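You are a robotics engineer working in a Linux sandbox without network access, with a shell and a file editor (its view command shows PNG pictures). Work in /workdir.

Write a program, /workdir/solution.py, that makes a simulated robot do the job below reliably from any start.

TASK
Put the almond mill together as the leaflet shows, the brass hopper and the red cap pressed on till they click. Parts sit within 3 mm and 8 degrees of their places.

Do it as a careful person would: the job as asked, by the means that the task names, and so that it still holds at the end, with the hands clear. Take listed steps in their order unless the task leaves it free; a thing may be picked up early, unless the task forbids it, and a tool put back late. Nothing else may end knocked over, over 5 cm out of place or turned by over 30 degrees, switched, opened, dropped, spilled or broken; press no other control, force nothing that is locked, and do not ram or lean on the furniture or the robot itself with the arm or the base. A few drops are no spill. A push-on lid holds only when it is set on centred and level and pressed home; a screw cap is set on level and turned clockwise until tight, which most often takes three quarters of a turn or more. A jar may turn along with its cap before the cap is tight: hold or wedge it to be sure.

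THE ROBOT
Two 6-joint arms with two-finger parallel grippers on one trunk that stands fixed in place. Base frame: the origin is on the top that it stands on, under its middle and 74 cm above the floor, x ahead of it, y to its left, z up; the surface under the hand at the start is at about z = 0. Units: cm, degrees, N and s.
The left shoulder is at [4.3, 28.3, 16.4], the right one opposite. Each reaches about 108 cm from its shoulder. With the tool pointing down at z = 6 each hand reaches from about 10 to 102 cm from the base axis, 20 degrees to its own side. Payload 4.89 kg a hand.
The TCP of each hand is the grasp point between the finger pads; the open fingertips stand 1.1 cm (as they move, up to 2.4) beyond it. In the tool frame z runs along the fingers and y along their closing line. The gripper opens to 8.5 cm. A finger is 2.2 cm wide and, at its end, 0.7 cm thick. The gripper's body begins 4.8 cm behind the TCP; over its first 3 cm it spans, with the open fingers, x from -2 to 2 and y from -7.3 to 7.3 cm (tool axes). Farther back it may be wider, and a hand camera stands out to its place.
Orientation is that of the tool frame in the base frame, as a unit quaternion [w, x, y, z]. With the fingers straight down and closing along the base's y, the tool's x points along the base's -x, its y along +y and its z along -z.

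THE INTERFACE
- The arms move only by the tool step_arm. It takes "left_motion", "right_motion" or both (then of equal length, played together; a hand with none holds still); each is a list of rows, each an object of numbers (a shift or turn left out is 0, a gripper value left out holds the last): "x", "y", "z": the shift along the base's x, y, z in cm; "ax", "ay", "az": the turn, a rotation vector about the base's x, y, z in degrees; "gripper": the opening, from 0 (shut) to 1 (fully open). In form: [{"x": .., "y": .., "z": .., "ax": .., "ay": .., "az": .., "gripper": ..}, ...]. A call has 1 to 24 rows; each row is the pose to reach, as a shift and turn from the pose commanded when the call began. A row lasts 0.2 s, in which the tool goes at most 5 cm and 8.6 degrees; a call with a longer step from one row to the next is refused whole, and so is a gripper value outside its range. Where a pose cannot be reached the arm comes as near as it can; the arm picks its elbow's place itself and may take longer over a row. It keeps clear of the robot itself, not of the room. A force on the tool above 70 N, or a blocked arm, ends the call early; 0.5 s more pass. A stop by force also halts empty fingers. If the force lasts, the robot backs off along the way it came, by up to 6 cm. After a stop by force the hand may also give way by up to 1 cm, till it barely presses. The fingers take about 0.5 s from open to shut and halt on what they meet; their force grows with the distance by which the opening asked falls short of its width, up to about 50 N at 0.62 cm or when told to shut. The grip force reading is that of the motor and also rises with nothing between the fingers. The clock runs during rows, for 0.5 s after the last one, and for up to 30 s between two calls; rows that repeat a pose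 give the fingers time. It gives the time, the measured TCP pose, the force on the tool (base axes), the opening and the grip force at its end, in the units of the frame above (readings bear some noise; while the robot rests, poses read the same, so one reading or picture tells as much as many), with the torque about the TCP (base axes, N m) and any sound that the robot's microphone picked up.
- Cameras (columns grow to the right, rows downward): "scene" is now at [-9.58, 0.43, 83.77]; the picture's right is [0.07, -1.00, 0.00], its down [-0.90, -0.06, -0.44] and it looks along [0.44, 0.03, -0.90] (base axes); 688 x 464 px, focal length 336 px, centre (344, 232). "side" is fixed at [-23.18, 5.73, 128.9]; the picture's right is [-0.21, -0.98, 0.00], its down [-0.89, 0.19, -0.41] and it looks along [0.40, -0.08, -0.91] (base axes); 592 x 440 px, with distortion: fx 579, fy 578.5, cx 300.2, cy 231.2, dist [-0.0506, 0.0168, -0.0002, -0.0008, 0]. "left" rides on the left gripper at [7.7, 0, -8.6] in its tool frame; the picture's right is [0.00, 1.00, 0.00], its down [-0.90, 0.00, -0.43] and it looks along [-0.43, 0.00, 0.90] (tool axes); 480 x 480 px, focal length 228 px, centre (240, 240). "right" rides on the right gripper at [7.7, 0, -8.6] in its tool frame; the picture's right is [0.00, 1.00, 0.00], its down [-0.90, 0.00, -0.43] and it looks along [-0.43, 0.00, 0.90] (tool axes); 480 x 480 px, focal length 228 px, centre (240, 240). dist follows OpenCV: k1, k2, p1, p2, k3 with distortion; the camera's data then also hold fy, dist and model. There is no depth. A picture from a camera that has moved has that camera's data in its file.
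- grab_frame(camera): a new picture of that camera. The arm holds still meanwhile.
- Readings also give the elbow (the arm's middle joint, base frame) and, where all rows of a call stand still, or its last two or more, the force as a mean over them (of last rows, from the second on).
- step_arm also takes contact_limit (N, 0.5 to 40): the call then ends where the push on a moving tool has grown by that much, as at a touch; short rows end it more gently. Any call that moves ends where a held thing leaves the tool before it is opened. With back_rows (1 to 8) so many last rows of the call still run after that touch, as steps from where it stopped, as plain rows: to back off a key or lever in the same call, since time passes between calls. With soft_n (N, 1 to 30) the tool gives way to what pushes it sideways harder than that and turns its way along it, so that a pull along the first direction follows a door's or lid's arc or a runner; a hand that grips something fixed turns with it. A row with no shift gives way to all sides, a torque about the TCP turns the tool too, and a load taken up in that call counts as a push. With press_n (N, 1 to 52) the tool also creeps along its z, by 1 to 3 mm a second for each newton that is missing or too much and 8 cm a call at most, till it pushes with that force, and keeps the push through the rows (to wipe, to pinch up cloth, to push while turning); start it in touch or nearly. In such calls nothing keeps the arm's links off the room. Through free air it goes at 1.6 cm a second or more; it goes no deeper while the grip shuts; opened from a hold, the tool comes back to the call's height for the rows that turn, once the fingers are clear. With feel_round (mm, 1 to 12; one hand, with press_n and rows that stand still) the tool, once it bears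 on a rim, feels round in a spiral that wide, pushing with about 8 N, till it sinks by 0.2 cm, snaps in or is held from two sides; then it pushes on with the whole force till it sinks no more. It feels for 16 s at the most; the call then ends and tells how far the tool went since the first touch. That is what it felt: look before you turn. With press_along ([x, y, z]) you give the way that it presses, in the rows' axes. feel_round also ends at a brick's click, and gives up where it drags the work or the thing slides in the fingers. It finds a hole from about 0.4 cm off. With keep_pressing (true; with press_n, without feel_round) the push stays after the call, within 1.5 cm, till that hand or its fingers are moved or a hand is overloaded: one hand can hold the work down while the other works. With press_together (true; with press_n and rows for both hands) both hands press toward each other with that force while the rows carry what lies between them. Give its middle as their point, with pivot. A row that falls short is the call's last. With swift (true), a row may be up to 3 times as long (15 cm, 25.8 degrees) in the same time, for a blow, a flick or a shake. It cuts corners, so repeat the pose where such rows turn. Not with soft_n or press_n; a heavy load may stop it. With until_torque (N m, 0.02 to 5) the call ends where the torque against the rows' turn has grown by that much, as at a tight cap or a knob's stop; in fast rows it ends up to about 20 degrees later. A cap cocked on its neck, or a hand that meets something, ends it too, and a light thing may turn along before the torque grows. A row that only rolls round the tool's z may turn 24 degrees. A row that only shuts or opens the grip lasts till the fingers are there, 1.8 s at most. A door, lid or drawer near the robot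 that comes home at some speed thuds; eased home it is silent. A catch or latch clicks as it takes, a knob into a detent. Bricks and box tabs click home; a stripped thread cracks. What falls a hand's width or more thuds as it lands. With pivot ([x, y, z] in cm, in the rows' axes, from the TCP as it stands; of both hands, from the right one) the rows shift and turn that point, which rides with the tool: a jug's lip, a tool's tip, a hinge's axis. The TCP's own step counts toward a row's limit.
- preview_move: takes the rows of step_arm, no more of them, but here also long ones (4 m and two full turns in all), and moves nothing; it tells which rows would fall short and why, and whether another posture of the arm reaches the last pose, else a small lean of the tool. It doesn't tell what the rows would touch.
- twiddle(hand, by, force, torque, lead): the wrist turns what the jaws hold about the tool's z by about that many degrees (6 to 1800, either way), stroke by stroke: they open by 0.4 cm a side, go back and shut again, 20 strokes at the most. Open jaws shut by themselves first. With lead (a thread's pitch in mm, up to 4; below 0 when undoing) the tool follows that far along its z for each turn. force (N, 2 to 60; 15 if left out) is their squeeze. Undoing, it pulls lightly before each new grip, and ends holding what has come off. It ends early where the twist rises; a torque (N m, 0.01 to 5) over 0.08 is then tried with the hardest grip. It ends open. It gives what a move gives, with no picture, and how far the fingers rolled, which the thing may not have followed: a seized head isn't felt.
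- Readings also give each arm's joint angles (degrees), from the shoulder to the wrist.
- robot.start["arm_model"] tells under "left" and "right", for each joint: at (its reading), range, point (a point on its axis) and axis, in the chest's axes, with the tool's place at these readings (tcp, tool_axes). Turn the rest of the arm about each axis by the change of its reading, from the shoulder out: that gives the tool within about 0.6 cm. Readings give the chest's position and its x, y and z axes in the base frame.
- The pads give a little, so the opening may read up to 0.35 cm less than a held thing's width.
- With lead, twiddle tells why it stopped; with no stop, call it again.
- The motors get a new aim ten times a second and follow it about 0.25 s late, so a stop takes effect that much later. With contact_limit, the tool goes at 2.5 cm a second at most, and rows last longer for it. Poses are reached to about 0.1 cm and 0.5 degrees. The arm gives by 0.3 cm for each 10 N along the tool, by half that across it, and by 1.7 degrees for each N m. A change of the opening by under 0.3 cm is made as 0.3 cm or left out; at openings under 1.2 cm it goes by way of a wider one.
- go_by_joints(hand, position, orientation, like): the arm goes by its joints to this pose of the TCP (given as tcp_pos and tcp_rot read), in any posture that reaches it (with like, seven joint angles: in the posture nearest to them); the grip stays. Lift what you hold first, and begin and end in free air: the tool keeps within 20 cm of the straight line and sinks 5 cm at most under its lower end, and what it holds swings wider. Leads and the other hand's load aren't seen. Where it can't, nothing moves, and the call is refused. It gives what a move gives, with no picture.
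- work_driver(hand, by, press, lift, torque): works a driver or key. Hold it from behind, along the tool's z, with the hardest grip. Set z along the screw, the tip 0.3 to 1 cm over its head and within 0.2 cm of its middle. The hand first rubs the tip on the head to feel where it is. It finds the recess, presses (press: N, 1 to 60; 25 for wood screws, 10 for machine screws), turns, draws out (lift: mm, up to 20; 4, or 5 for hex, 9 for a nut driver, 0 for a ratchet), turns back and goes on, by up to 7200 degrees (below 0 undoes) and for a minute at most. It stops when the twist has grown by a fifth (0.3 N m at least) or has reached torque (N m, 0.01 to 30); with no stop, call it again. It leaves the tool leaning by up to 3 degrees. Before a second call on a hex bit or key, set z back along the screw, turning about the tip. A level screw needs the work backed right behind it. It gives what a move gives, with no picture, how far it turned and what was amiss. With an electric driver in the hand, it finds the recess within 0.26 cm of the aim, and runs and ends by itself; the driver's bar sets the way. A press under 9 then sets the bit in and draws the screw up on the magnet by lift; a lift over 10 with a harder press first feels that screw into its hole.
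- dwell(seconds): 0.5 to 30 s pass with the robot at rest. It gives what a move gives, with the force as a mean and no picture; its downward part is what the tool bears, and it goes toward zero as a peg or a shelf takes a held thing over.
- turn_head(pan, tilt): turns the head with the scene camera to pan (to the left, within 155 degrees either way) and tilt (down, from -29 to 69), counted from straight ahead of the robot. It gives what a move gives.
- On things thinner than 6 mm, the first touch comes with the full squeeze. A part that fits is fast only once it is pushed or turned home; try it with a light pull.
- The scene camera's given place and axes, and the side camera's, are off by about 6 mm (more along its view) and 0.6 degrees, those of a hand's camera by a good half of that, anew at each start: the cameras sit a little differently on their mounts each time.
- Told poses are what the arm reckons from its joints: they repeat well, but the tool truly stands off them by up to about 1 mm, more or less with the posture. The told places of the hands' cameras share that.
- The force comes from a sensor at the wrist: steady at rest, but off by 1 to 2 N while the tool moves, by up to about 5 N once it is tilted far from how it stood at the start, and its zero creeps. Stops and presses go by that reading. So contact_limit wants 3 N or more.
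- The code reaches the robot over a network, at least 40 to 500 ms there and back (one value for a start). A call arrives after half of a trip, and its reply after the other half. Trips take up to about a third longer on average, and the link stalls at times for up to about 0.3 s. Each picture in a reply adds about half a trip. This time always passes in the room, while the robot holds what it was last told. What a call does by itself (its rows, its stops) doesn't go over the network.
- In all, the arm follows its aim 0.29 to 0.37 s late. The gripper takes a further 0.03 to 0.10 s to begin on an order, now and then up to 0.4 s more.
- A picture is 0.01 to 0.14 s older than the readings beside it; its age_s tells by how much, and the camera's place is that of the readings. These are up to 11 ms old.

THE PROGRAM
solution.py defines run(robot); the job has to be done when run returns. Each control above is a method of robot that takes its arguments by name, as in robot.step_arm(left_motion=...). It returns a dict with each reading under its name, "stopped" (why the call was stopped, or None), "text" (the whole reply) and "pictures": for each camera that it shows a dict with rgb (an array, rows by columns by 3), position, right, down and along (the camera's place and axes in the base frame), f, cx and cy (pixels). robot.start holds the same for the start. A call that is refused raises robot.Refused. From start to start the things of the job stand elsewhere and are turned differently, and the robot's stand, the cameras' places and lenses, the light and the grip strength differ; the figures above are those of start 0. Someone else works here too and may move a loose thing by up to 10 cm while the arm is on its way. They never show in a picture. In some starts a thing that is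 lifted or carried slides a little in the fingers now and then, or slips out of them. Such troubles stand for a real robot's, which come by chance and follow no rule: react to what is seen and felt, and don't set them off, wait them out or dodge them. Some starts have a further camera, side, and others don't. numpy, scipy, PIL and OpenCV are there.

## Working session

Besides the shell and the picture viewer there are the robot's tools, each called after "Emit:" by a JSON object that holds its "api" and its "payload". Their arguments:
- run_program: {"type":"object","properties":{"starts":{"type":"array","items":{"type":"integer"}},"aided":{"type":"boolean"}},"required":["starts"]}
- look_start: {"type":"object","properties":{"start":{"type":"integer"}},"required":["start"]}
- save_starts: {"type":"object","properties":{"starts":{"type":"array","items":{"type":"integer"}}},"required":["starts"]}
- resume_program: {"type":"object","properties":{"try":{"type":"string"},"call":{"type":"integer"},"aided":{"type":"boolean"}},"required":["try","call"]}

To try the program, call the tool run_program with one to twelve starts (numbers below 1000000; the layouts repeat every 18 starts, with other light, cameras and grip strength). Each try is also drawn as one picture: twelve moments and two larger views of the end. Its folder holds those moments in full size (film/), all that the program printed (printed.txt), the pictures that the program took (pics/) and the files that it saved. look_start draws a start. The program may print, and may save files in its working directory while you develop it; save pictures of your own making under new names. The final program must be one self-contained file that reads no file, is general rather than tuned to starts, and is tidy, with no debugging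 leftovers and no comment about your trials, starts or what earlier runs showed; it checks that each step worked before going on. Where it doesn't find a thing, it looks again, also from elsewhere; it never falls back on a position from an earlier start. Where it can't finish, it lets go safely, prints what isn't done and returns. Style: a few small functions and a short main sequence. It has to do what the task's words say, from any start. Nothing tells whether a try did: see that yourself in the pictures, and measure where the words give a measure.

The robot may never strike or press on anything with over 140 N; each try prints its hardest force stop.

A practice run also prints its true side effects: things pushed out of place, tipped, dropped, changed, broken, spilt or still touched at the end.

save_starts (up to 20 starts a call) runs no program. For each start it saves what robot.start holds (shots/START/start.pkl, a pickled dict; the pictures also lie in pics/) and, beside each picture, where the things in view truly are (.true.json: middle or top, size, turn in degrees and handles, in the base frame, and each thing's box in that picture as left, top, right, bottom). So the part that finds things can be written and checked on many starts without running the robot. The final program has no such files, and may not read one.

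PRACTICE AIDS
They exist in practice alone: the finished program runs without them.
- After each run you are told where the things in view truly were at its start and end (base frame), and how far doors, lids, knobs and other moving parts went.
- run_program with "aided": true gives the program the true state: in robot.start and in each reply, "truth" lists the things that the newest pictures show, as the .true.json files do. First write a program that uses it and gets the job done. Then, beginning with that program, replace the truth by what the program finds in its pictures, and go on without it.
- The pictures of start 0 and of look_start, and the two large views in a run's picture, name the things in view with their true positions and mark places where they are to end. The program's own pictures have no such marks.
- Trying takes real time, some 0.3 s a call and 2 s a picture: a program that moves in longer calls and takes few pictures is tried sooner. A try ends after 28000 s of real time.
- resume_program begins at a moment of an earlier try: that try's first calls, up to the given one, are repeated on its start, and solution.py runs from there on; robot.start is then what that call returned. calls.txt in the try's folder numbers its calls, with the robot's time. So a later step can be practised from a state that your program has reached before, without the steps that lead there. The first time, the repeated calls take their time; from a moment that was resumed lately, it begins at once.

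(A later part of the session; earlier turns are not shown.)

```bash
cd /workdir; cat build.sh; wc -l src/*; cat src/a_geometry.py src/b_models.py
```

```text
#!/bin/sh
cd /workdir
if [ "$1" = final ]; then cat src/[a-g]_*.py | grep -v '# DEV' > solution.py
else cat src/[a-g]_*.py dev/logger.py | grep -v '^from [a-g]_.*# DEV' > solution.py; fi
python3 -c "import solution" && wc -l solution.py
  218 src/a_geometry.py
   93 src/b_models.py
  276 src/c_vision.py
  126 src/e_hand.py
  245 src/f_bench.py
  210 src/g_job.py
 1168 total
"""Assemble the almond mill in the leaflet's order.

Every part has a small solid model. Its edges are fitted to the hand cameras' pictures to find the
part on the bench, in the fingers and on the mill. Units: cm, degrees, N. Poses are 4x4 matrices.
"""
import copy
import functools
import itertools
from dataclasses import dataclass

import cv2
import numpy as np
from scipy.linalg import block_diag
from scipy.spatial.transform import Rotation

UP = np.array([0.0, 0.0, 1.0])


# ---------------------------------------------------------------- poses

def shift(x=0.0, y=0.0, z=0.0):
    pose = np.eye(4)
    pose[:3, 3] = x, y, z
    return pose


def turn(x=0.0, y=0.0, z=0.0):
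    pose = np.eye(4)
    pose[:3, :3] = cv2.Rodrigues(np.radians(np.array([x, y, z], float)))[0]
    return pose


def inverse(pose):
    return np.linalg.inv(pose)


def apply(pose, points):
    return np.asarray(points) @ pose[:3, :3].T + pose[:3, 3]


def unit(vectors):
    return vectors / (np.linalg.norm(vectors, axis=-1, keepdims=True) + 1e-12)


def nudged(pose, step):
    """The pose shifted by step[:3] and turned about its own origin by step[3:], in outer axes."""
    result = turn(*step[3:]) @ pose
    result[:3, 3] = pose[:3, 3] + step[:3]
    return result


def step_between(start, end):
    rotation = Rotation.from_matrix(end[:3, :3] @ start[:3, :3].T)
    return np.r_[end[:3, 3] - start[:3, 3], rotation.as_rotvec(degrees=True)]


def raised(pose, height):
    return shift(z=height) @ pose


def distance(a, b):
    return np.linalg.norm(a[:3, 3] - b[:3, 3])


def tilt_of(pose):
    return np.degrees(np.arccos(np.clip(pose[2, 2], -1, 1)))


def levelled(pose):
    """The pose turned the shortest way until its z points up."""
    return nudged(pose, np.r_[0, 0, 0, unit(np.cross(pose[:3, 2], UP) + [1e-9, 0, 0]) * tilt_of(pose)])


def yaw_of(pose):
    level = levelled(pose)
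    return np.degrees(np.arctan2(level[1, 0], level[0, 0]))


def wrap(angle, period=360):
    return (angle + period / 2) % period - period / 2


# ---------------------------------------------------------------- solid models

def resample(line, spacing):
    """Evenly spaced points of a polyline, with its direction at each."""
    steps = np.diff(line, axis=0)
    run = np.r_[0, np.cumsum(np.linalg.norm(steps, axis=1))]
    count = max(1, round(run[-1] / spacing))
    at = (np.arange(count) + 0.5) * run[-1] / count
    index = np.searchsorted(run, at) - 1
    directions = unit(steps[index])
    return line[index] + directions * (at - run[index])[:, None], directions


class Solid:
    """An upright rectangular core, or a hexagon, grown by the radii of a (z, radius) profile."""
    AZIMUTHS = np.radians(np.arange(2.5, 360, 5))
    NORMALS = np.c_[np.cos(AZIMUTHS), np.sin(AZIMUTHS)]

    def __init__(self, *profile, core=(0, 0), at=(0, 0), hexagon=False, cut=False):
        self.profile = np.array(profile, float)
        self.slopes = unit(np.diff(self.profile, axis=0))
        self.core, self.at, self.hexagon, self.cut = core, at, hexagon, cut

    def depth(self, points):
        """How far the points lie inside; below zero outside."""
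        x = np.abs(points[..., 0] - self.at[0]) - self.core[0]
        y = np.abs(points[..., 1] - self.at[1]) - self.core[1]
        if self.hexagon:
            radius = np.maximum(x, 0.5 * x + 0.866 * y)
        else:
            radius = np.sqrt(np.maximum(x, 0) ** 2 + np.maximum(y, 0) ** 2) + np.minimum(np.maximum(x, y), 0)
        z, (heights, radii) = points[..., 2], self.profile.T
        return np.minimum(np.interp(z, heights, radii) - radius, np.minimum(z - heights[0], heights[-1] - z))

    def ring(self, z, radius):
        if self.hexagon:
            corner = (self.AZIMUTHS // (np.pi / 3) + 0.5) * np.pi / 3
            flat = np.c_[np.cos(corner), np.sin(corner)] * radius / 0.866
        else:
            flat = np.sign(self.NORMALS) * self.core + radius * self.NORMALS
        return np.c_[flat + self.at, np.full(len(flat), z)]

    def creases(self, spacing):
        """Rows of point and direction along the rims."""
        sharp = np.r_[True, (self.slopes[1:] * self.slopes[:-1]).sum(1) < 0.8, True]
        rings = [self.ring(*node) for node in self.profile[sharp]]
        return np.vstack([np.hstack(resample(np.vstack([ring, ring[:1]]), spacing)) for ring in rings])

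    def seams(self, spacing):
        """Rows of a point on the side wall and the outward normals of the two facets that meet there."""
        def normals(slope, aside=0.0):
            angles = self.AZIMUTHS + np.radians(aside)
            return np.c_[np.cos(angles) * slope[0], np.sin(angles) * slope[0], np.full(len(angles), -slope[1])]

        upright = [np.c_[self.ring(*node), normals(slope, -2.5), normals(slope, 2.5)]
                   for node, slope in zip(*resample(self.profile, spacing))]
        level = [np.c_[self.ring(*node), normals(below), normals(above)]
                 for node, below, above in zip(self.profile[1:], self.slopes, self.slopes[1:]) if below @ above >= 0.8]
        return np.vstack(upright + level)


def disc(z0, z1, radius, **options):
    return Solid((z0, radius), (z1, radius), **options)


def block(z0, z1, half_x, half_y, corner=0.01, **options):
    return disc(z0, z1, corner, core=(half_x - corner, half_y - corner), **options)


class Shape:
    """Solids added and cut in turn, with the edges that a camera can see of them."""

    def __init__(self, tint, *solids, period=0, spacing=0.3, clear=False):
        self.solids, self.period, self.clear, self.tint, self.seen = solids, period, clear, tint, {}
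        creases = np.vstack([solid.creases(spacing) for solid in solids])
        angles = np.radians(np.arange(15, 360, 30))[:, None, None]
        around = np.cos(angles) * np.cross(creases[:, 3:], UP) + np.sin(angles) * UP
        self.creases = creases[(self.depth(creases[:, :3] + 0.02 * around) > 0).sum(0) % 6 != 0]
        seams = np.vstack([solid.seams(spacing) for solid in solids if not solid.cut])
        self.seams = seams[np.abs(self.depth(seams[:, :3])) < 0.01].reshape(-1, 3, 3).swapaxes(0, 1)
        self.points = np.vstack([self.creases[:, :3], self.seams[0, ::5]])
        self.low, self.high = self.points.min(0), self.points.max(0)
        self.middle, self.size = (self.low + self.high) / 2, np.linalg.norm(self.high - self.low)
        scatter = np.random.default_rng(0).uniform(self.low, self.high, (4000, 3))
        self.body = scatter[self.depth(scatter) > 0.06][:40]

    def depth(self, points):
        depth = self.solids[0].depth(points)
        for solid in self.solids[1:]:
            depth = np.minimum(depth, -solid.depth(points)) if solid.cut else np.maximum(depth, solid.depth(points))
        return depth

    def hides(self, points, eye):
        """Which of the points this shape hides from the eye (all in the shape's frame)."""
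        hidden = np.zeros(len(points), bool)
        rays = unit(eye - points)
        nearest = ((self.middle - points) * rays).sum(1)
        near = np.linalg.norm(points + rays * nearest[:, None] - self.middle, axis=1) < self.size / 2
        if near.any() and not self.clear:
            run = np.maximum(nearest[near] + np.linspace(-0.5, 0.5, 48)[:, None] * self.size, 0.1)
            hidden[near] = self.depth(points[near] + run[..., None] * rays[near]).max(0) > 0.012
        return hidden

    def edges(self, eye):
        """Points and directions of the rims and outlines seen from the eye."""
        points, one, other = self.seams
        outline = ((eye - points) * one).sum(1) * ((eye - points) * other).sum(1) < 0
        edges = np.vstack([self.creases, np.c_[points[outline], unit(np.cross(one[outline], other[outline]))]])
        edges = edges[~self.hides(edges[:, :3], eye)]
        return edges[:, :3], edges[:, 3:]

    def sketches(self, eyes):
        """A few of the edges for each eye, as rows of point and direction."""
        keys = list(map(tuple, np.round(unit(eyes - self.middle) * 4).tolist()))
        for key in set(keys) - set(self.seen):
            edges = np.hstack(self.edges(self.middle + unit(np.array(key)) * (20 + self.size)))
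            self.seen[key] = edges[np.linspace(0, len(edges) - 1, 80).astype(int)]
        return np.array([self.seen[key] for key in keys])


class Group:
    """Shapes at fixed poses to each other, fitted as one."""
    clear = False

    def __init__(self, members):
        self.members = members

    def edges(self, eye):
        found = []
        for shape, pose in self.members:
            points, directions = shape.edges(apply(inverse(pose), eye))
            found.append(np.c_[apply(pose, points), directions @ pose[:3, :3].T])
        edges = np.vstack(found)
        for shape, pose in self.members:
            edges = edges[~shape.hides(apply(inverse(pose), edges[:, :3]), apply(inverse(pose), eye))]
        return edges[:, :3], edges[:, 3:]
from a_geometry import *  # DEV


# Tints are ranges of log(red / green), log(green / blue) and log(green), measured against the grey gripper.
ANY = (-9, -9, -9), (9, 9, 9)
RED = (0.45, -0.3, -9), (9, 0.3, 9)
WOOD = (0.12, 0.2, 0.5), (0.28, 0.48, 9)
BRASS = (0.1, 0.52, -9), (0.9, 9, 9)
BROWN = (0.24, 0.04, -9), (0.52, 0.45, 1.1)
STEEL = (-0.015, -0.15, 0.2), (0.13, 0.15, 9)
BLACK = (-0.04, -0.15, -9), (0.1, 0.0, 1.5)
PAPER = (-0.01, -0.05, 0.9), (0.1, 0.13, 9)

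FOOT = Shape(RED, block(0, 1.1, 6, 6, 1.5), block(1.1, 2.7, 5.25, 5.25, 1.4), block(1.2, 2.7, 3, 3, cut=True),
             period=90, spacing=0.6)
CUP = Shape(ANY, block(0, 5.5, 2.9, 2.9, 0.3), block(0.35, 5.5, 2.6, 2.6, cut=True), period=90, clear=True)
HOUSING = Shape(STEEL, block(0, 0.8, 2.5, 2.5, 0.3), block(0.8, 1.3, 2.9, 2.9, 0.5), disc(1.3, 2.5, 2.49),
                disc(1.3, 2.5, 1.93, hexagon=True, cut=True), disc(0, 1.3, 1.7, cut=True),
                block(0, 1.3, 1.8, 0.3), disc(0, 1.3, 0.92), disc(0, 1.3, 0.58, cut=True), period=180)
RING = Shape(STEEL, disc(0, 2.2, 1.85, hexagon=True), disc(0, 2.2, 1.38, cut=True), period=60, spacing=0.2)
SPINDLE = Shape(ANY, disc(0, 8.8, 0.5), Solid((1.2, 1.23), (3.2, 0.73)), block(8.8, 10, 0.35, 0.35),
                disc(10, 10.8, 0.3), period=90, spacing=0.2)
HOPPER = Shape(BRASS, disc(0, 6.2, 2.85), disc(0, 2.3, 2.6, cut=True),
               Solid((2.3, 1.45), (3.8, 2.6), (6.2, 2.6), cut=True))
LID = Shape(BLACK, disc(0, 0.6, 2.5), Solid((0.6, 2.85), (0.9, 2.85), (1.15, 1.09)), disc(1.15, 2, 1.09),
            disc(0, 0.6, 2.2, cut=True), disc(0.6, 2, 0.58, cut=True), spacing=0.25)
CRANK = Shape(STEEL, disc(0, 1.2, 1), block(0.7, 1.1, 3.6, 0.6, at=(3.6, 0)), disc(0.7, 1.1, 0.9, at=(7.2, 0)),
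              disc(1.1, 3.6, 0.38, at=(7.2, 0)), block(0, 1.2, 0.42, 0.42, cut=True), period=360, spacing=0.25)
CAP = Shape(RED, Solid((0, 0.88), (1.25, 0.88), (1.5, 0.7)), disc(0, 1, 0.37, cut=True), spacing=0.12)
GRIP = Shape(BROWN, Solid((0, 0.8), (1.4, 1.25), (2.6, 1.3), (3.1, 1.18), (3.35, 0.93), (3.52, 0.55), (3.6, 0.01)),
             disc(0, 2.6, 0.47, cut=True), spacing=0.1)
PARTS_BOARD = Shape(WOOD, block(0, 1, 12, 11.5, 1.5), disc(1, 2.4, 1.1, at=(6, -5.5)),
                    disc(1.2, 2.4, 0.65, at=(6, -5.5), cut=True), period=360, spacing=1)
CRANK_BOARD = Shape(WOOD, block(0, 1, 12, 11.5, 1.5), block(1, 1.7, 1.25, 0.6, at=(-6, -4)),
                    disc(1, 1.9, 0.25, at=(0, -0.5)), disc(1, 1.9, 0.35, at=(5.5, -6)), period=360, spacing=1)
LEAFLET = Shape(PAPER, block(-0.3, 0, 15.2, 21), period=180, spacing=1.5)
BOARDS = PARTS_BOARD, CRANK_BOARD


@dataclass(eq=False)
class Part:
    name: str
    shape: Shape
    base: Shape  # what it sits on
    seat: np.ndarray  # its pose on the base
    key: int  # the step of the turns at which it fits there
    entry: float  # how far above the seat it can first touch the mill
    width: float  # between the fingers
    waist: float  # the height on it at which it is gripped
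    bites: tuple  # how far the fingertips may reach past the waist, best first
    faces: int = 15  # the step of the turns at which the fingers can close on it
    clicks: bool = False


PARTS = [
    Part("catch cup", CUP, FOOT, shift(z=1.2), 90, 1.5, 5.8, 4.5, (1.5, 0.8), faces=90),
    Part("burr housing", HOUSING, CUP, shift(z=4.7), 90, 0.8, 4.98, 1.95, (0.45, 0.1)),
    Part("ring burr", RING, HOUSING, shift(z=1.3), 60, 1.2, 3.7, 1.8, (0.42, 0.1), faces=60),
    Part("burr spindle", SPINDLE, HOUSING, shift(z=0.1), 90, 3.4, 1.0, 7.2, (1.5, 0.3, -0.1)),
    Part("hopper", HOPPER, HOUSING, shift(z=1.3), 15, 9.6, 5.7, 5.1, (1.5, 0.8), clicks=True),
    Part("hopper lid", LID, HOPPER, shift(z=5.6), 15, 4.0, 2.18, 1.6, (0.36, 0.1)),
    Part("mill crank", CRANK, SPINDLE, shift(z=8.8), 90, 2.0, 2.0, 0.7, (0.45, 0.15)),
    Part("spindle cap", CAP, SPINDLE, shift(z=10), 15, 0.8, 1.76, 0.75, (0.45, 0.2, -0.1), clicks=True),
    Part("wooden grip", GRIP, CRANK, shift(7.2, 0, 1.1), 15, 2.5, 2.58, 2.2, (0.9, 0.4, 0)),
]


def tip_reach(width):
    """How far the fingertips stand beyond the TCP at this opening."""
    return np.sqrt(5.75 ** 2 - (width / 2 - 0.55) ** 2) - 3.3


def gripper_blocks(width):
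    """The gripper as convex blocks in the tool frame, each as its 2 x 2 x 2 corners."""
    y, tip = width / 2, tip_reach(width)
    sections = [((tip, 1.1, y, y + 0.75), (tip - 1.2, 1.1, y, y + 1.35)),
                ((tip - 1.2, 1.1, y, y + 1.35), (tip - 3.8, 1.1, y, y + 1.5)),
                ((tip - 3.8, 1.4, y, y + 1.7), (tip - 5.3, 1.4, y, y + 3.2)),
                ((tip - 3.9, 1.95, y + 0.2, y + 1.5), (-7.5, 1.95, 0.6, 2.4)),
                ((tip - 5.3, 1.4, y + 1.7, y + 3.2), (-9, 1.4, 4.2, 6.3 + width / 12)),
                ((-6.2, 2, 0, 3.5), (-9, 3.75, 0, 4.2))]
    return np.array([[[[(x, side * across, z) for x in (-half, half)] for across in span] for z, half, *span in pair]
                     for pair in sections for side in (1, -1)])


@functools.cache
def gripper_balls(width):
    """Balls that cover the gripper, its wrist and its camera, as centres in the tool frame and radii."""
    weights = [np.linspace([1, 0], [0, 1], count) for count in (4, 3, 5)]
    points = np.einsum("ai,bj,ck,nijkd->nabcd", *weights, gripper_blocks(width), optimize=True).reshape(-1, 3)
    margins = np.clip(0.1 * (tip_reach(width) - 3.5 - points[:, 2]), 0, 0.5)
    return (np.vstack([points, (0, 0, -11), (0, 0, -15), (0, 0, -20), (8, 0, -9.6), (5, 0, -12)]),
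            np.r_[margins, 4.6, 5, 5, 2.8, 2.8])
```

```bash
cd /workdir; cat src/c_vision.py src/e_hand.py
```

```text
from b_models import *  # DEV


# ---------------------------------------------------------------- pictures

PADDING = 121


def camera_pose(picture):
    return np.vstack([np.c_[picture["right"], picture["down"], picture["along"], picture["position"]], [0, 0, 0, 1]])


def sample(image, pixels):
    pixels = pixels.astype(np.float32)
    return cv2.remap(image, pixels[..., 0], pixels[..., 1], cv2.INTER_CUBIC)


def slid_means(maps, layers, pixels, slides):
    """The mean of the padded maps over each row of pixels, for each slide of the whole row."""
    first, span = slides.min(0), np.ptp(slides, axis=0) + 1
    windows = np.lib.stride_tricks.sliding_window_view(maps, span[::-1], axis=(1, 2))
    corners = np.rint(pixels + first + PADDING).astype(int).clip(0, np.array(windows.shape[2:0:-1]) - 1)
    sums = np.array([windows[layer, row[:, 1], row[:, 0]].sum(0, dtype=np.int16)
                     for layer, row in zip(np.broadcast_to(layers, pixels.shape[:2]), corners)])
    return sums[:, slides[:, 1] - first[1], slides[:, 0] - first[0]] / pixels.shape[1]


class View:
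    """A picture with its camera's pose, its colour gradients and the mask of what the gripper leaves free."""
    BINS = 12

    def __init__(self, picture, hand):
        rgb = np.ascontiguousarray(picture["rgb"])
        self.rgb = rgb  # DEV
        self.focal, self.centre = picture["f"], np.array([picture["cx"], picture["cy"]]) - 0.5
        self.tool = camera_pose(picture) @ inverse(hand.told_mount)
        self.place(hand.mount)
        self.free, self.maps = np.pad(np.ones(np.subtract(rgb.shape[:2], 12), np.uint8), 6), {}
        for corners in gripper_blocks(hand.width):
            self.blot(self.free, apply(self.tool, corners.reshape(-1, 3)))
        lab = cv2.cvtColor(rgb.astype(np.float32) / 255, cv2.COLOR_RGB2Lab) * np.float32([1, 1.4, 1.4])
        lab = cv2.GaussianBlur(lab, (0, 0), 0.6)
        self.gx, self.gy = (cv2.Sobel(lab, -1, *order, scale=0.125) for order in ((1, 0), (0, 1)))
        self.noise = 0.05 + 2 * float(np.median((self.gx ** 2 + self.gy ** 2)[::3, ::3].sum(2)))
        red, green, blue = cv2.split(np.log(cv2.GaussianBlur(rgb, (0, 0), 1) + np.float32(3)))
        tints = np.dstack([red - green, green - blue, green])
        self.tints = tints - np.median(tints[self.free == 0], 0)

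    def place(self, mount):
        self.mount, self.to_camera, self.eye = mount, inverse(self.tool @ mount), (self.tool @ mount)[:3, 3]

    def in_tool_frame(self):
        view = copy.copy(self)
        view.tool = np.eye(4)
        view.place(self.mount)
        return view

    def past(self, shape, hold):
        """The same view with the held shape masked out."""
        view = copy.copy(self)
        view.free, view.maps = self.free.copy(), {}
        view.blot(view.free, apply(self.tool @ hold, shape.points))
        return view

    def project(self, points):
        local = apply(self.to_camera, points)
        return local[..., :2] / np.maximum(local[..., 2:], 0.3) * self.focal + self.centre

    def project_edges(self, points, directions):
        pixels = self.project(points)
        return pixels, unit(self.project(points + 0.05 * directions) - pixels)[..., ::-1] * [-1, 1]

    def bins(self, normals):
        return np.rint(np.arctan2(normals[..., 1], normals[..., 0]) * self.BINS / np.pi).astype(int) % self.BINS

    def cells(self, points):
        columns, rows = np.rint(self.project(points)).astype(int).T
        return rows.clip(0, self.free.shape[0] - 1), columns.clip(0, self.free.shape[1] - 1)

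    def blot(self, mask, points):
        outline = cv2.convexHull(np.rint(self.project(points)).astype(np.int32))
        cv2.polylines(cv2.fillConvexPoly(mask, outline, 0), [outline], True, 0, 4)

    def tinted(self, shape):
        return cv2.inRange(self.tints, *np.float64(shape.tint)) // 255

    def sees(self, points, others=()):
        seen = self.free[self.cells(points)] > 0
        for shape, pose in others:
            local = inverse(pose)
            seen &= ~shape.hides(apply(local, points), apply(local, self.eye))
        return seen

    def edges_of(self, shape, pose, others=()):
        points, directions = shape.edges(apply(inverse(pose), self.eye))
        seen = np.flatnonzero(self.sees(apply(pose, points), others))
        apart = np.unique(self.project(apply(pose, points[seen])) // 1.5 @ [1, 1000], return_index=True)[1]
        return points[seen[apart]], directions[seen[apart]]

    def edge_maps(self, tolerance):
        """For each edge direction, how much more such an edge shows near each pixel than in its surroundings."""
        if tolerance not in self.maps:
            rows, columns = np.mgrid[-3:4, -3:4]
            strength, layers = (self.gx ** 2 + self.gy ** 2).sum(2), []
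            spread = cv2.getStructuringElement(cv2.MORPH_ELLIPSE, (2 * tolerance + 1,) * 2)
            for angle in np.arange(self.BINS) * np.pi / self.BINS:
                cos, sin = float(np.cos(angle)), float(np.sin(angle))
                line = np.exp(-4 * (columns * cos + rows * sin) ** 2 - (rows ** 2 + columns ** 2) / 6)
                across = (cv2.filter2D(self.gx * cos + self.gy * sin, -1, line / line.sum()) ** 2).sum(2)
                purity = across / (cv2.filter2D(strength, -1, line / line.sum()) + 1e-6)
                quality = cv2.dilate(across / (across + self.noise) * purity ** 4 * self.free, spread)
                layers.append(cv2.GaussianBlur(quality, (0, 0), 0.7 * tolerance) - 0.8 * cv2.blur(quality, (41, 41)))
            self.maps[tolerance] = (np.array(layers) * 100).astype(np.int8)
        return self.maps[tolerance]

    def clues(self, shape, tolerance, others):
        """The edge maps and the map of the shape's tint, less what the other bodies account for."""
        maps, unexplained = self.edge_maps(tolerance).copy(), self.free.astype(np.int8)
        for other, pose in others:
            if other in BOARDS:
                points, directions = apply(pose, other.creases[:, :3]), other.creases[:, 3:] @ pose[:3, :3].T
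                ends = np.stack([self.project(points + run * directions) for run in (-0.5, 0.5)], 1).astype(np.int32)
                bins = self.bins(self.project_edges(points, directions)[1])
                for index, layer in enumerate(maps):
                    cv2.polylines(layer, list(ends[np.abs(wrap(bins - index, self.BINS)) <= 1]), False, 0, 7)
            else:
                self.blot(unexplained, apply(pose, other.points))
        return [np.pad(layers * unexplained, [(0,), (PADDING,), (PADDING,)]) for layers in (maps, self.tinted(shape)[None])]

    def rate(self, shape, poses, offsets, clues):
        """How well the clues show the shape at each of the poses, shifted by each of the small offsets."""
        rotations, origins = poses[:, :3, :3].swapaxes(1, 2), poses[:, None, :3, 3]
        sketches = shape.sketches(np.einsum("nij,nj->ni", rotations, self.eye - origins[:, 0]))
        pixels, normals = self.project_edges(sketches[..., :3] @ rotations + origins, sketches[..., 3:] @ rotations)
        middle = apply(poses[0], shape.middle)
        slides = np.rint(self.project(middle + offsets) - self.project(middle)).astype(int).clip(-60, 60)
        return (slid_means(clues[0], self.bins(normals), pixels, slides) / 100
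                + 0.3 * slid_means(clues[1], 0, self.project(shape.body @ rotations + origins), slides))

    def match(self, pose, edges, reach):
        """For each edge point: its normal, where along it the picture has an edge, and how good that is."""
        pixels, normals = self.project_edges(apply(pose, edges[0]), edges[1] @ pose[:3, :3].T)
        offsets = np.arange(-2 * reach - 0.5, 2 * reach + 0.6, 0.5)
        along = pixels[:, None] + offsets[:, None] * normals[:, None]
        gx, gy = sample(self.gx, along), sample(self.gy, along)
        across = ((gx * normals[:, :1, None] + gy * normals[:, 1:, None]) ** 2).sum(2)
        quality = across / (across + self.noise) * (across / ((gx ** 2 + gy ** 2).sum(2) + 1e-9)) ** 3
        before, here, after = across[:, :-2], across[:, 1:-1], across[:, 2:]
        peak = (here > before) & (here >= after)
        exact = offsets[1:-1] + peak * 0.25 * (after - before) / np.maximum(2 * here - before - after, 1e-9)
        quality = quality[:, 1:-1] * peak * np.exp(-0.5 * (exact / reach) ** 2)
        best = np.arange(len(pixels)), (quality * here ** 0.1).argmax(1)
        return normals, exact[best], quality[best]

    def equations(self, pose, edges, reach, pivot):
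        """Weighted normal equations for a shift, and a turn about the pivot, that lay the edges on the picture's."""
        if not len(edges[0]):
            return np.zeros((6, 6)), np.zeros(6)
        normals, misses, quality = self.match(pose, edges, reach)
        points = apply(pose, edges[0])
        pixels = self.project(points)
        slope = np.stack([((self.project(points + 0.01 * axis) - pixels) * normals).sum(1) / 0.01
                          for axis in np.eye(3)], 1)
        rows = np.c_[slope, np.radians(np.cross(points - pivot, slope))]
        return (rows.T * quality) @ rows, (rows.T * quality) @ misses


# ---------------------------------------------------------------- fitting models to pictures

def qualities(shape, pose, views, others=()):
    """How well the pictures bear out each visible edge point of the shape, from 0 to 1."""
    found = [np.zeros(6)]
    for view in views:
        edges = view.edges_of(shape, pose, others)
        if len(edges[0]):
            found.append(view.match(pose, edges, 1.0)[2])
    return np.concatenate(found)


def support(shape, pose, views, others=()):
    return qualities(shape, pose, views, others).mean()


def evidence(shape, pose, views, others=()):
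    return (qualities(shape, pose, views, others) - (0.1 if shape.clear else 0.3)).sum()


def shows(shape, pose, views, others=(), rigour=1.0):
    """Whether the pictures show the shape's edges and tint at this pose."""
    body = apply(pose, shape.body)
    tints = np.concatenate([[0]] + [view.tinted(shape)[view.cells(body[view.sees(body, others)])] for view in views])
    return ((shape.tint is ANY or tints.mean() > 0.3)
            and support(shape, pose, views, others) > rigour * (0.24 if shape.clear else 0.4))


def stiffness(*slack):
    """The weight of a prior pose that may be off by these shifts and turns."""
    return np.diag(4 / np.square(slack, dtype=float))


LOOSE = stiffness(1, 1, 1, 20, 20, 20)
LEVEL = stiffness(1, 1, 0.1, 0.1, 0.1, 10)


def fit(shape, start, views, others=(), prior=LOOSE, reaches=(4, 2.5, 1.5, 1)):
    """The pose near the start at which the shape's edges lie best on those of the pictures."""
    pose = start
    for reach in reaches:
        edges = [view.edges_of(shape, pose, others) for view in views]
        for _ in range(4):
            terms = [view.equations(pose, seen, reach, pose[:3, 3]) for view, seen in zip(views, edges)]
            matrices, sides = zip(*terms, (prior, prior @ step_between(pose, start)))
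            pose = nudged(pose, 1.3 * np.linalg.solve(sum(matrices), sum(sides)))
    return pose


def best_fit(shape, starts, views, others=(), prior=LOOSE):
    fits = [fit(shape, start, views, others, prior) for start in starts]
    return max(fits, key=lambda pose: evidence(shape, pose, views, others))


def orientations(shape, tilts, grain=100):
    """Orientations that cover the range of tilts, the finer the larger the shape is."""
    step, found = min(20.0, grain / shape.size), []
    for tilt in np.linspace(*tilts, round((tilts[1] - tilts[0]) / step) + 1):
        for azimuth in np.linspace(0, 360, int(360 * np.sin(np.radians(tilt)) / step) + 1, endpoint=False):
            lean = turn(z=azimuth) @ turn(x=tilt) @ turn(z=-azimuth)
            found += [lean @ turn(z=yaw) for yaw in np.linspace(0, shape.period, int(shape.period / step) + 1, False)]
    return np.array(found)


def search(shape, views, others, rotations, spots, radius=3.0, tolerance=1, heights=(0, 0.5, 1)):
    """Rough poses of the shape within the radius of the spots and its lowest point at the heights, best first."""
    poses = rotations @ shift(*-shape.middle)
    poses[:, 2, 3] = -(poses[:, 2, :3] @ shape.points.T).min(1) + heights[0]
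    grid = np.arange(-radius, radius + 0.1, 0.25)
    offsets = np.array(list(itertools.product(grid, grid, np.subtract(heights, heights[0]))))
    clues = {view: view.clues(shape, tolerance, others) for view in views}

    def best_at(spot, count, stride=1):
        here = shift(*spot) @ poses[::stride]
        middle = apply(here[0], shape.middle)
        seeing = [view for view in views if view.sees(middle + offsets[::37]).mean() > 0.7]
        seeing = sorted(seeing, key=lambda view: np.linalg.norm(view.eye - middle))[:4]
        ratings = sum((view.rate(shape, here, offsets, clues[view]) for view in seeing), np.zeros((1, 1)))
        return [(-ratings[index].max() / (len(seeing) + 0.3), shift(*offsets[ratings[index].argmax()]) @ here[index])
                for index in np.argsort(-ratings.max(1))[:count]]

    if len(spots) > 16:
        spots = sorted(spots, key=lambda spot: best_at(spot, 1, int(len(poses) ** 0.55) | 1)[0][0])[:16]
    found = [rated for spot in spots for rated in best_at(spot, max(2, 6 // len(spots)))]
    return [pose for _, pose in sorted(found, key=lambda rated: rated[0])]


def calibrate(hand, views, landmarks):
    """Find together how the hand's camera sits on its mount and where the flat-lying landmarks are."""
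    size, flat = 6 + 6 * len(landmarks), stiffness(3, 3, 0.02, 0.05, 0.05, 5)
    starts, priors = [hand.told_mount, *landmarks.values()], [stiffness(*[0.5] * 6)] + [flat] * len(landmarks)
    poses = [hand.mount] + starts[1:]
    for reach in (8, 6, 4, 2.5, 1.5, 1, 1):
        edges = [(view, index, view.edges_of(shape, poses[index]))
                 for view in views for index, shape in enumerate(landmarks, 1)]
        for _ in range(3):
            matrix = block_diag(*priors)
            side = matrix @ np.concatenate([step_between(*pair) for pair in zip(poses, starts)])
            for view, index, seen in edges:
                link = np.eye(6, size, 6 * index)
                link[:3, 6 * index + 3:][:, :3] = np.radians(np.cross(np.eye(3), view.eye - poses[index][:3, 3])).T
                link[:, :6] = -np.kron(np.eye(2), view.tool[:3, :3])
                terms = view.equations(poses[index], seen, reach, view.eye)
                matrix, side = matrix + link.T @ terms[0] @ link, side + link.T @ terms[1]
            poses = [nudged(*pair) for pair in zip(poses, np.linalg.solve(matrix, side).reshape(-1, 6))]
            for view in views:
                view.place(poses[0])
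    hand.mount = poses[0]
    return dict(zip(landmarks, poses[1:]))
from c_vision import *  # DEV


# ---------------------------------------------------------------- hands

FINGERS_DOWN = turn(y=180)
OPEN = 8.5
UPPER_ARM, FOREARM, WRIST_LENGTH = 42.5, 39.2, 24.2


class Trouble(Exception):
    """A step did not work as planned."""


class Slipped(Trouble):
    """The held part left the fingers."""


def tool_pose(position, yaw=0.0, pitch=0.0):
    return shift(*position) @ turn(z=yaw) @ turn(y=pitch) @ FINGERS_DOWN


def tool_path(start, end, fractions):
    """Tool poses on the straight way from start to end; the wrist never turns through its far side."""
    first, last = (np.r_[pose[:3, 3], step_between(levelled(pose), pose)[3:], yaw_of(pose)]
                   for pose in (start @ FINGERS_DOWN, end @ FINGERS_DOWN))
    blends = [first + (last - first) * fraction for fraction in fractions]
    return [shift(*blend[:3]) @ turn(*blend[3:6]) @ turn(z=blend[6]) @ FINGERS_DOWN for blend in blends]


def tool_steps(start, end, stride, swing):
    """The way from start to end in steps of at most stride (cm) and swing (degrees)."""
    probes = tool_path(start, end, np.linspace(0, 1, 5))
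    angle = 4 * max(np.linalg.norm(step_between(a, b)[3:]) for a, b in zip(probes, probes[1:]))
    count = int(max(distance(start, end) / stride, angle / swing)) + 1
    return tool_path(start, end, np.arange(1, count + 1) / count)


class Hand:
    """One arm with its gripper and camera, the part that it holds and that part's pose in the tool frame."""

    def __init__(self, robot, side):
        self.robot, self.side, self.sign = robot, side, 1 if side == "left" else -1
        self.read(robot.start)
        self.aim, self.part, self.hold = self.pose, None, None
        self.mount = self.told_mount = inverse(self.pose) @ camera_pose(robot.start["pictures"][side])
        self.base = np.array(robot.start["arm_model"][side]["point"][0])
        self.rest = tool_pose([38, 40 * self.sign, 33])

    def read(self, reply):
        self.pose = shift(*reply[f"{self.side}_tcp_pos"])
        self.pose[:3, :3] = Rotation.from_quat(np.roll(reply[f"{self.side}_tcp_rot"], -1)).as_matrix()
        self.width, self.force = reply[f"{self.side}_grip_width"], np.array(reply[f"{self.side}_wrist_force"])
        self.stopped, self.text = reply["stopped"] or "", reply["text"]

    def rows(self, poses, opening=None):
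        grip = {} if opening is None else {"gripper": float(np.clip(opening / OPEN, 0, 1))}
        rows = [dict(zip(("x", "y", "z", "ax", "ay", "az"), step_between(self.aim, pose).tolist()), **grip)
                for pose in poses]
        return {f"{self.side}_motion": rows}

    def play(self, poses, opening=None, **options):
        """Go through the poses. True if nothing stopped the arm."""
        for first in range(0, len(poses), 24):
            batch, start = poses[first:first + 24], self.aim
            self.read(self.robot.step_arm(**self.rows(batch, opening), **options))
            self.aim = batch[-1]
            astray = np.abs(step_between(self.aim, self.pose) / [1, 1, 1, 4, 4, 4]).max() > 0.7
            if "row's line" in self.stopped and distance(start, self.aim) > 0.05:
                way, gone = step_between(start, self.aim)[:3], step_between(start, self.pose)[:3]
                self.aim = tool_path(start, self.aim, [gone @ way / (way @ way)])[0]
            elif self.stopped or astray or "press_n" in options:
                self.aim = self.pose
            if self.part and (self.width < 0.25 or "left the tool" in self.stopped):
                self.part = None
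                raise Slipped("it slipped out of the fingers")
            if self.stopped or astray:
                return False
        return True

    def move(self, goal, opening=None, stride=3.5):
        """Go to the goal through free air, easing in at the end."""
        steps = [self.aim] + tool_steps(self.aim, goal, stride, 8)
        if not self.play(steps[1:-1] + tool_path(steps[-2], goal, [0.75, 1, 1]), opening):
            raise Trouble(f"the {self.side} arm fell short of its goal")

    def feel(self, goal, limit=4.0, stride=0.5):
        """Go slowly toward the goal until something is touched. True if the goal was reached."""
        return self.play(tool_steps(self.aim, goal, stride, 3), contact_limit=limit)

    def grip(self, opening):
        self.play([self.aim], opening)

    def view(self):
        return View(self.robot.grab_frame(camera=self.side)["pictures"][self.side], self)

    def strain(self, tool):
        """How awkward the tool's orientation is for this arm; infinite if it is out of the question."""
        tilt, yaw = tilt_of(tool @ FINGERS_DOWN), -self.sign * yaw_of(tool @ FINGERS_DOWN)
        return tilt / 40 + abs(yaw - 10) / 100 if tilt < 57 and -105 < yaw < 135 else np.inf

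    def reaches(self, *goals):
        poses = tool_steps(self.aim, goals[0], 200, 70) + list(goals[1:])
        try:
            return "short" not in self.robot.preview_move(**self.rows(poses))["text"]
        except self.robot.Refused:
            return False

    def cramp(self, tool):
        """The shift that would take the wrist far enough from the arm's own base; zero if it is."""
        wrist = apply(tool, [0, 0, -WRIST_LENGTH]) - self.base
        return unit(wrist * [1, 1, 0]) * max(0, 30.2 - 0.22 * wrist[2] - np.hypot(*wrist[:2]))

    def balls(self, tool, width):
        """Centres and radii of balls that cover the gripper and the arm's joints at this tool pose."""
        wrist, shoulder = apply(tool, [0, 0, -WRIST_LENGTH]), self.base + 16.4 * UP
        x, y, _ = wrist - shoulder
        heading = np.arctan2(y, x) + self.sign * np.arcsin(13.3 / max(np.hypot(x, y), 13.3))
        across = np.array([-np.sin(heading), np.cos(heading), 0])
        knuckle = wrist + 10 * unit(np.cross(across, tool[:3, 2]))
        line = knuckle + 13.3 * self.sign * across - shoulder
        along = (line @ line + UPPER_ARM ** 2 - FOREARM ** 2) / (2 * np.linalg.norm(line))
        elbow = along * unit(line) + np.sqrt(max(UPPER_ARM ** 2 - along ** 2, 0)) * np.cross(unit(line), across)
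        centres, radii = gripper_balls(round(width, 1))
        return (np.vstack([apply(tool, centres), wrist, knuckle, shoulder + line, shoulder + elbow]),
                np.r_[radii, 7, 7, 6.5, 6.5])
```

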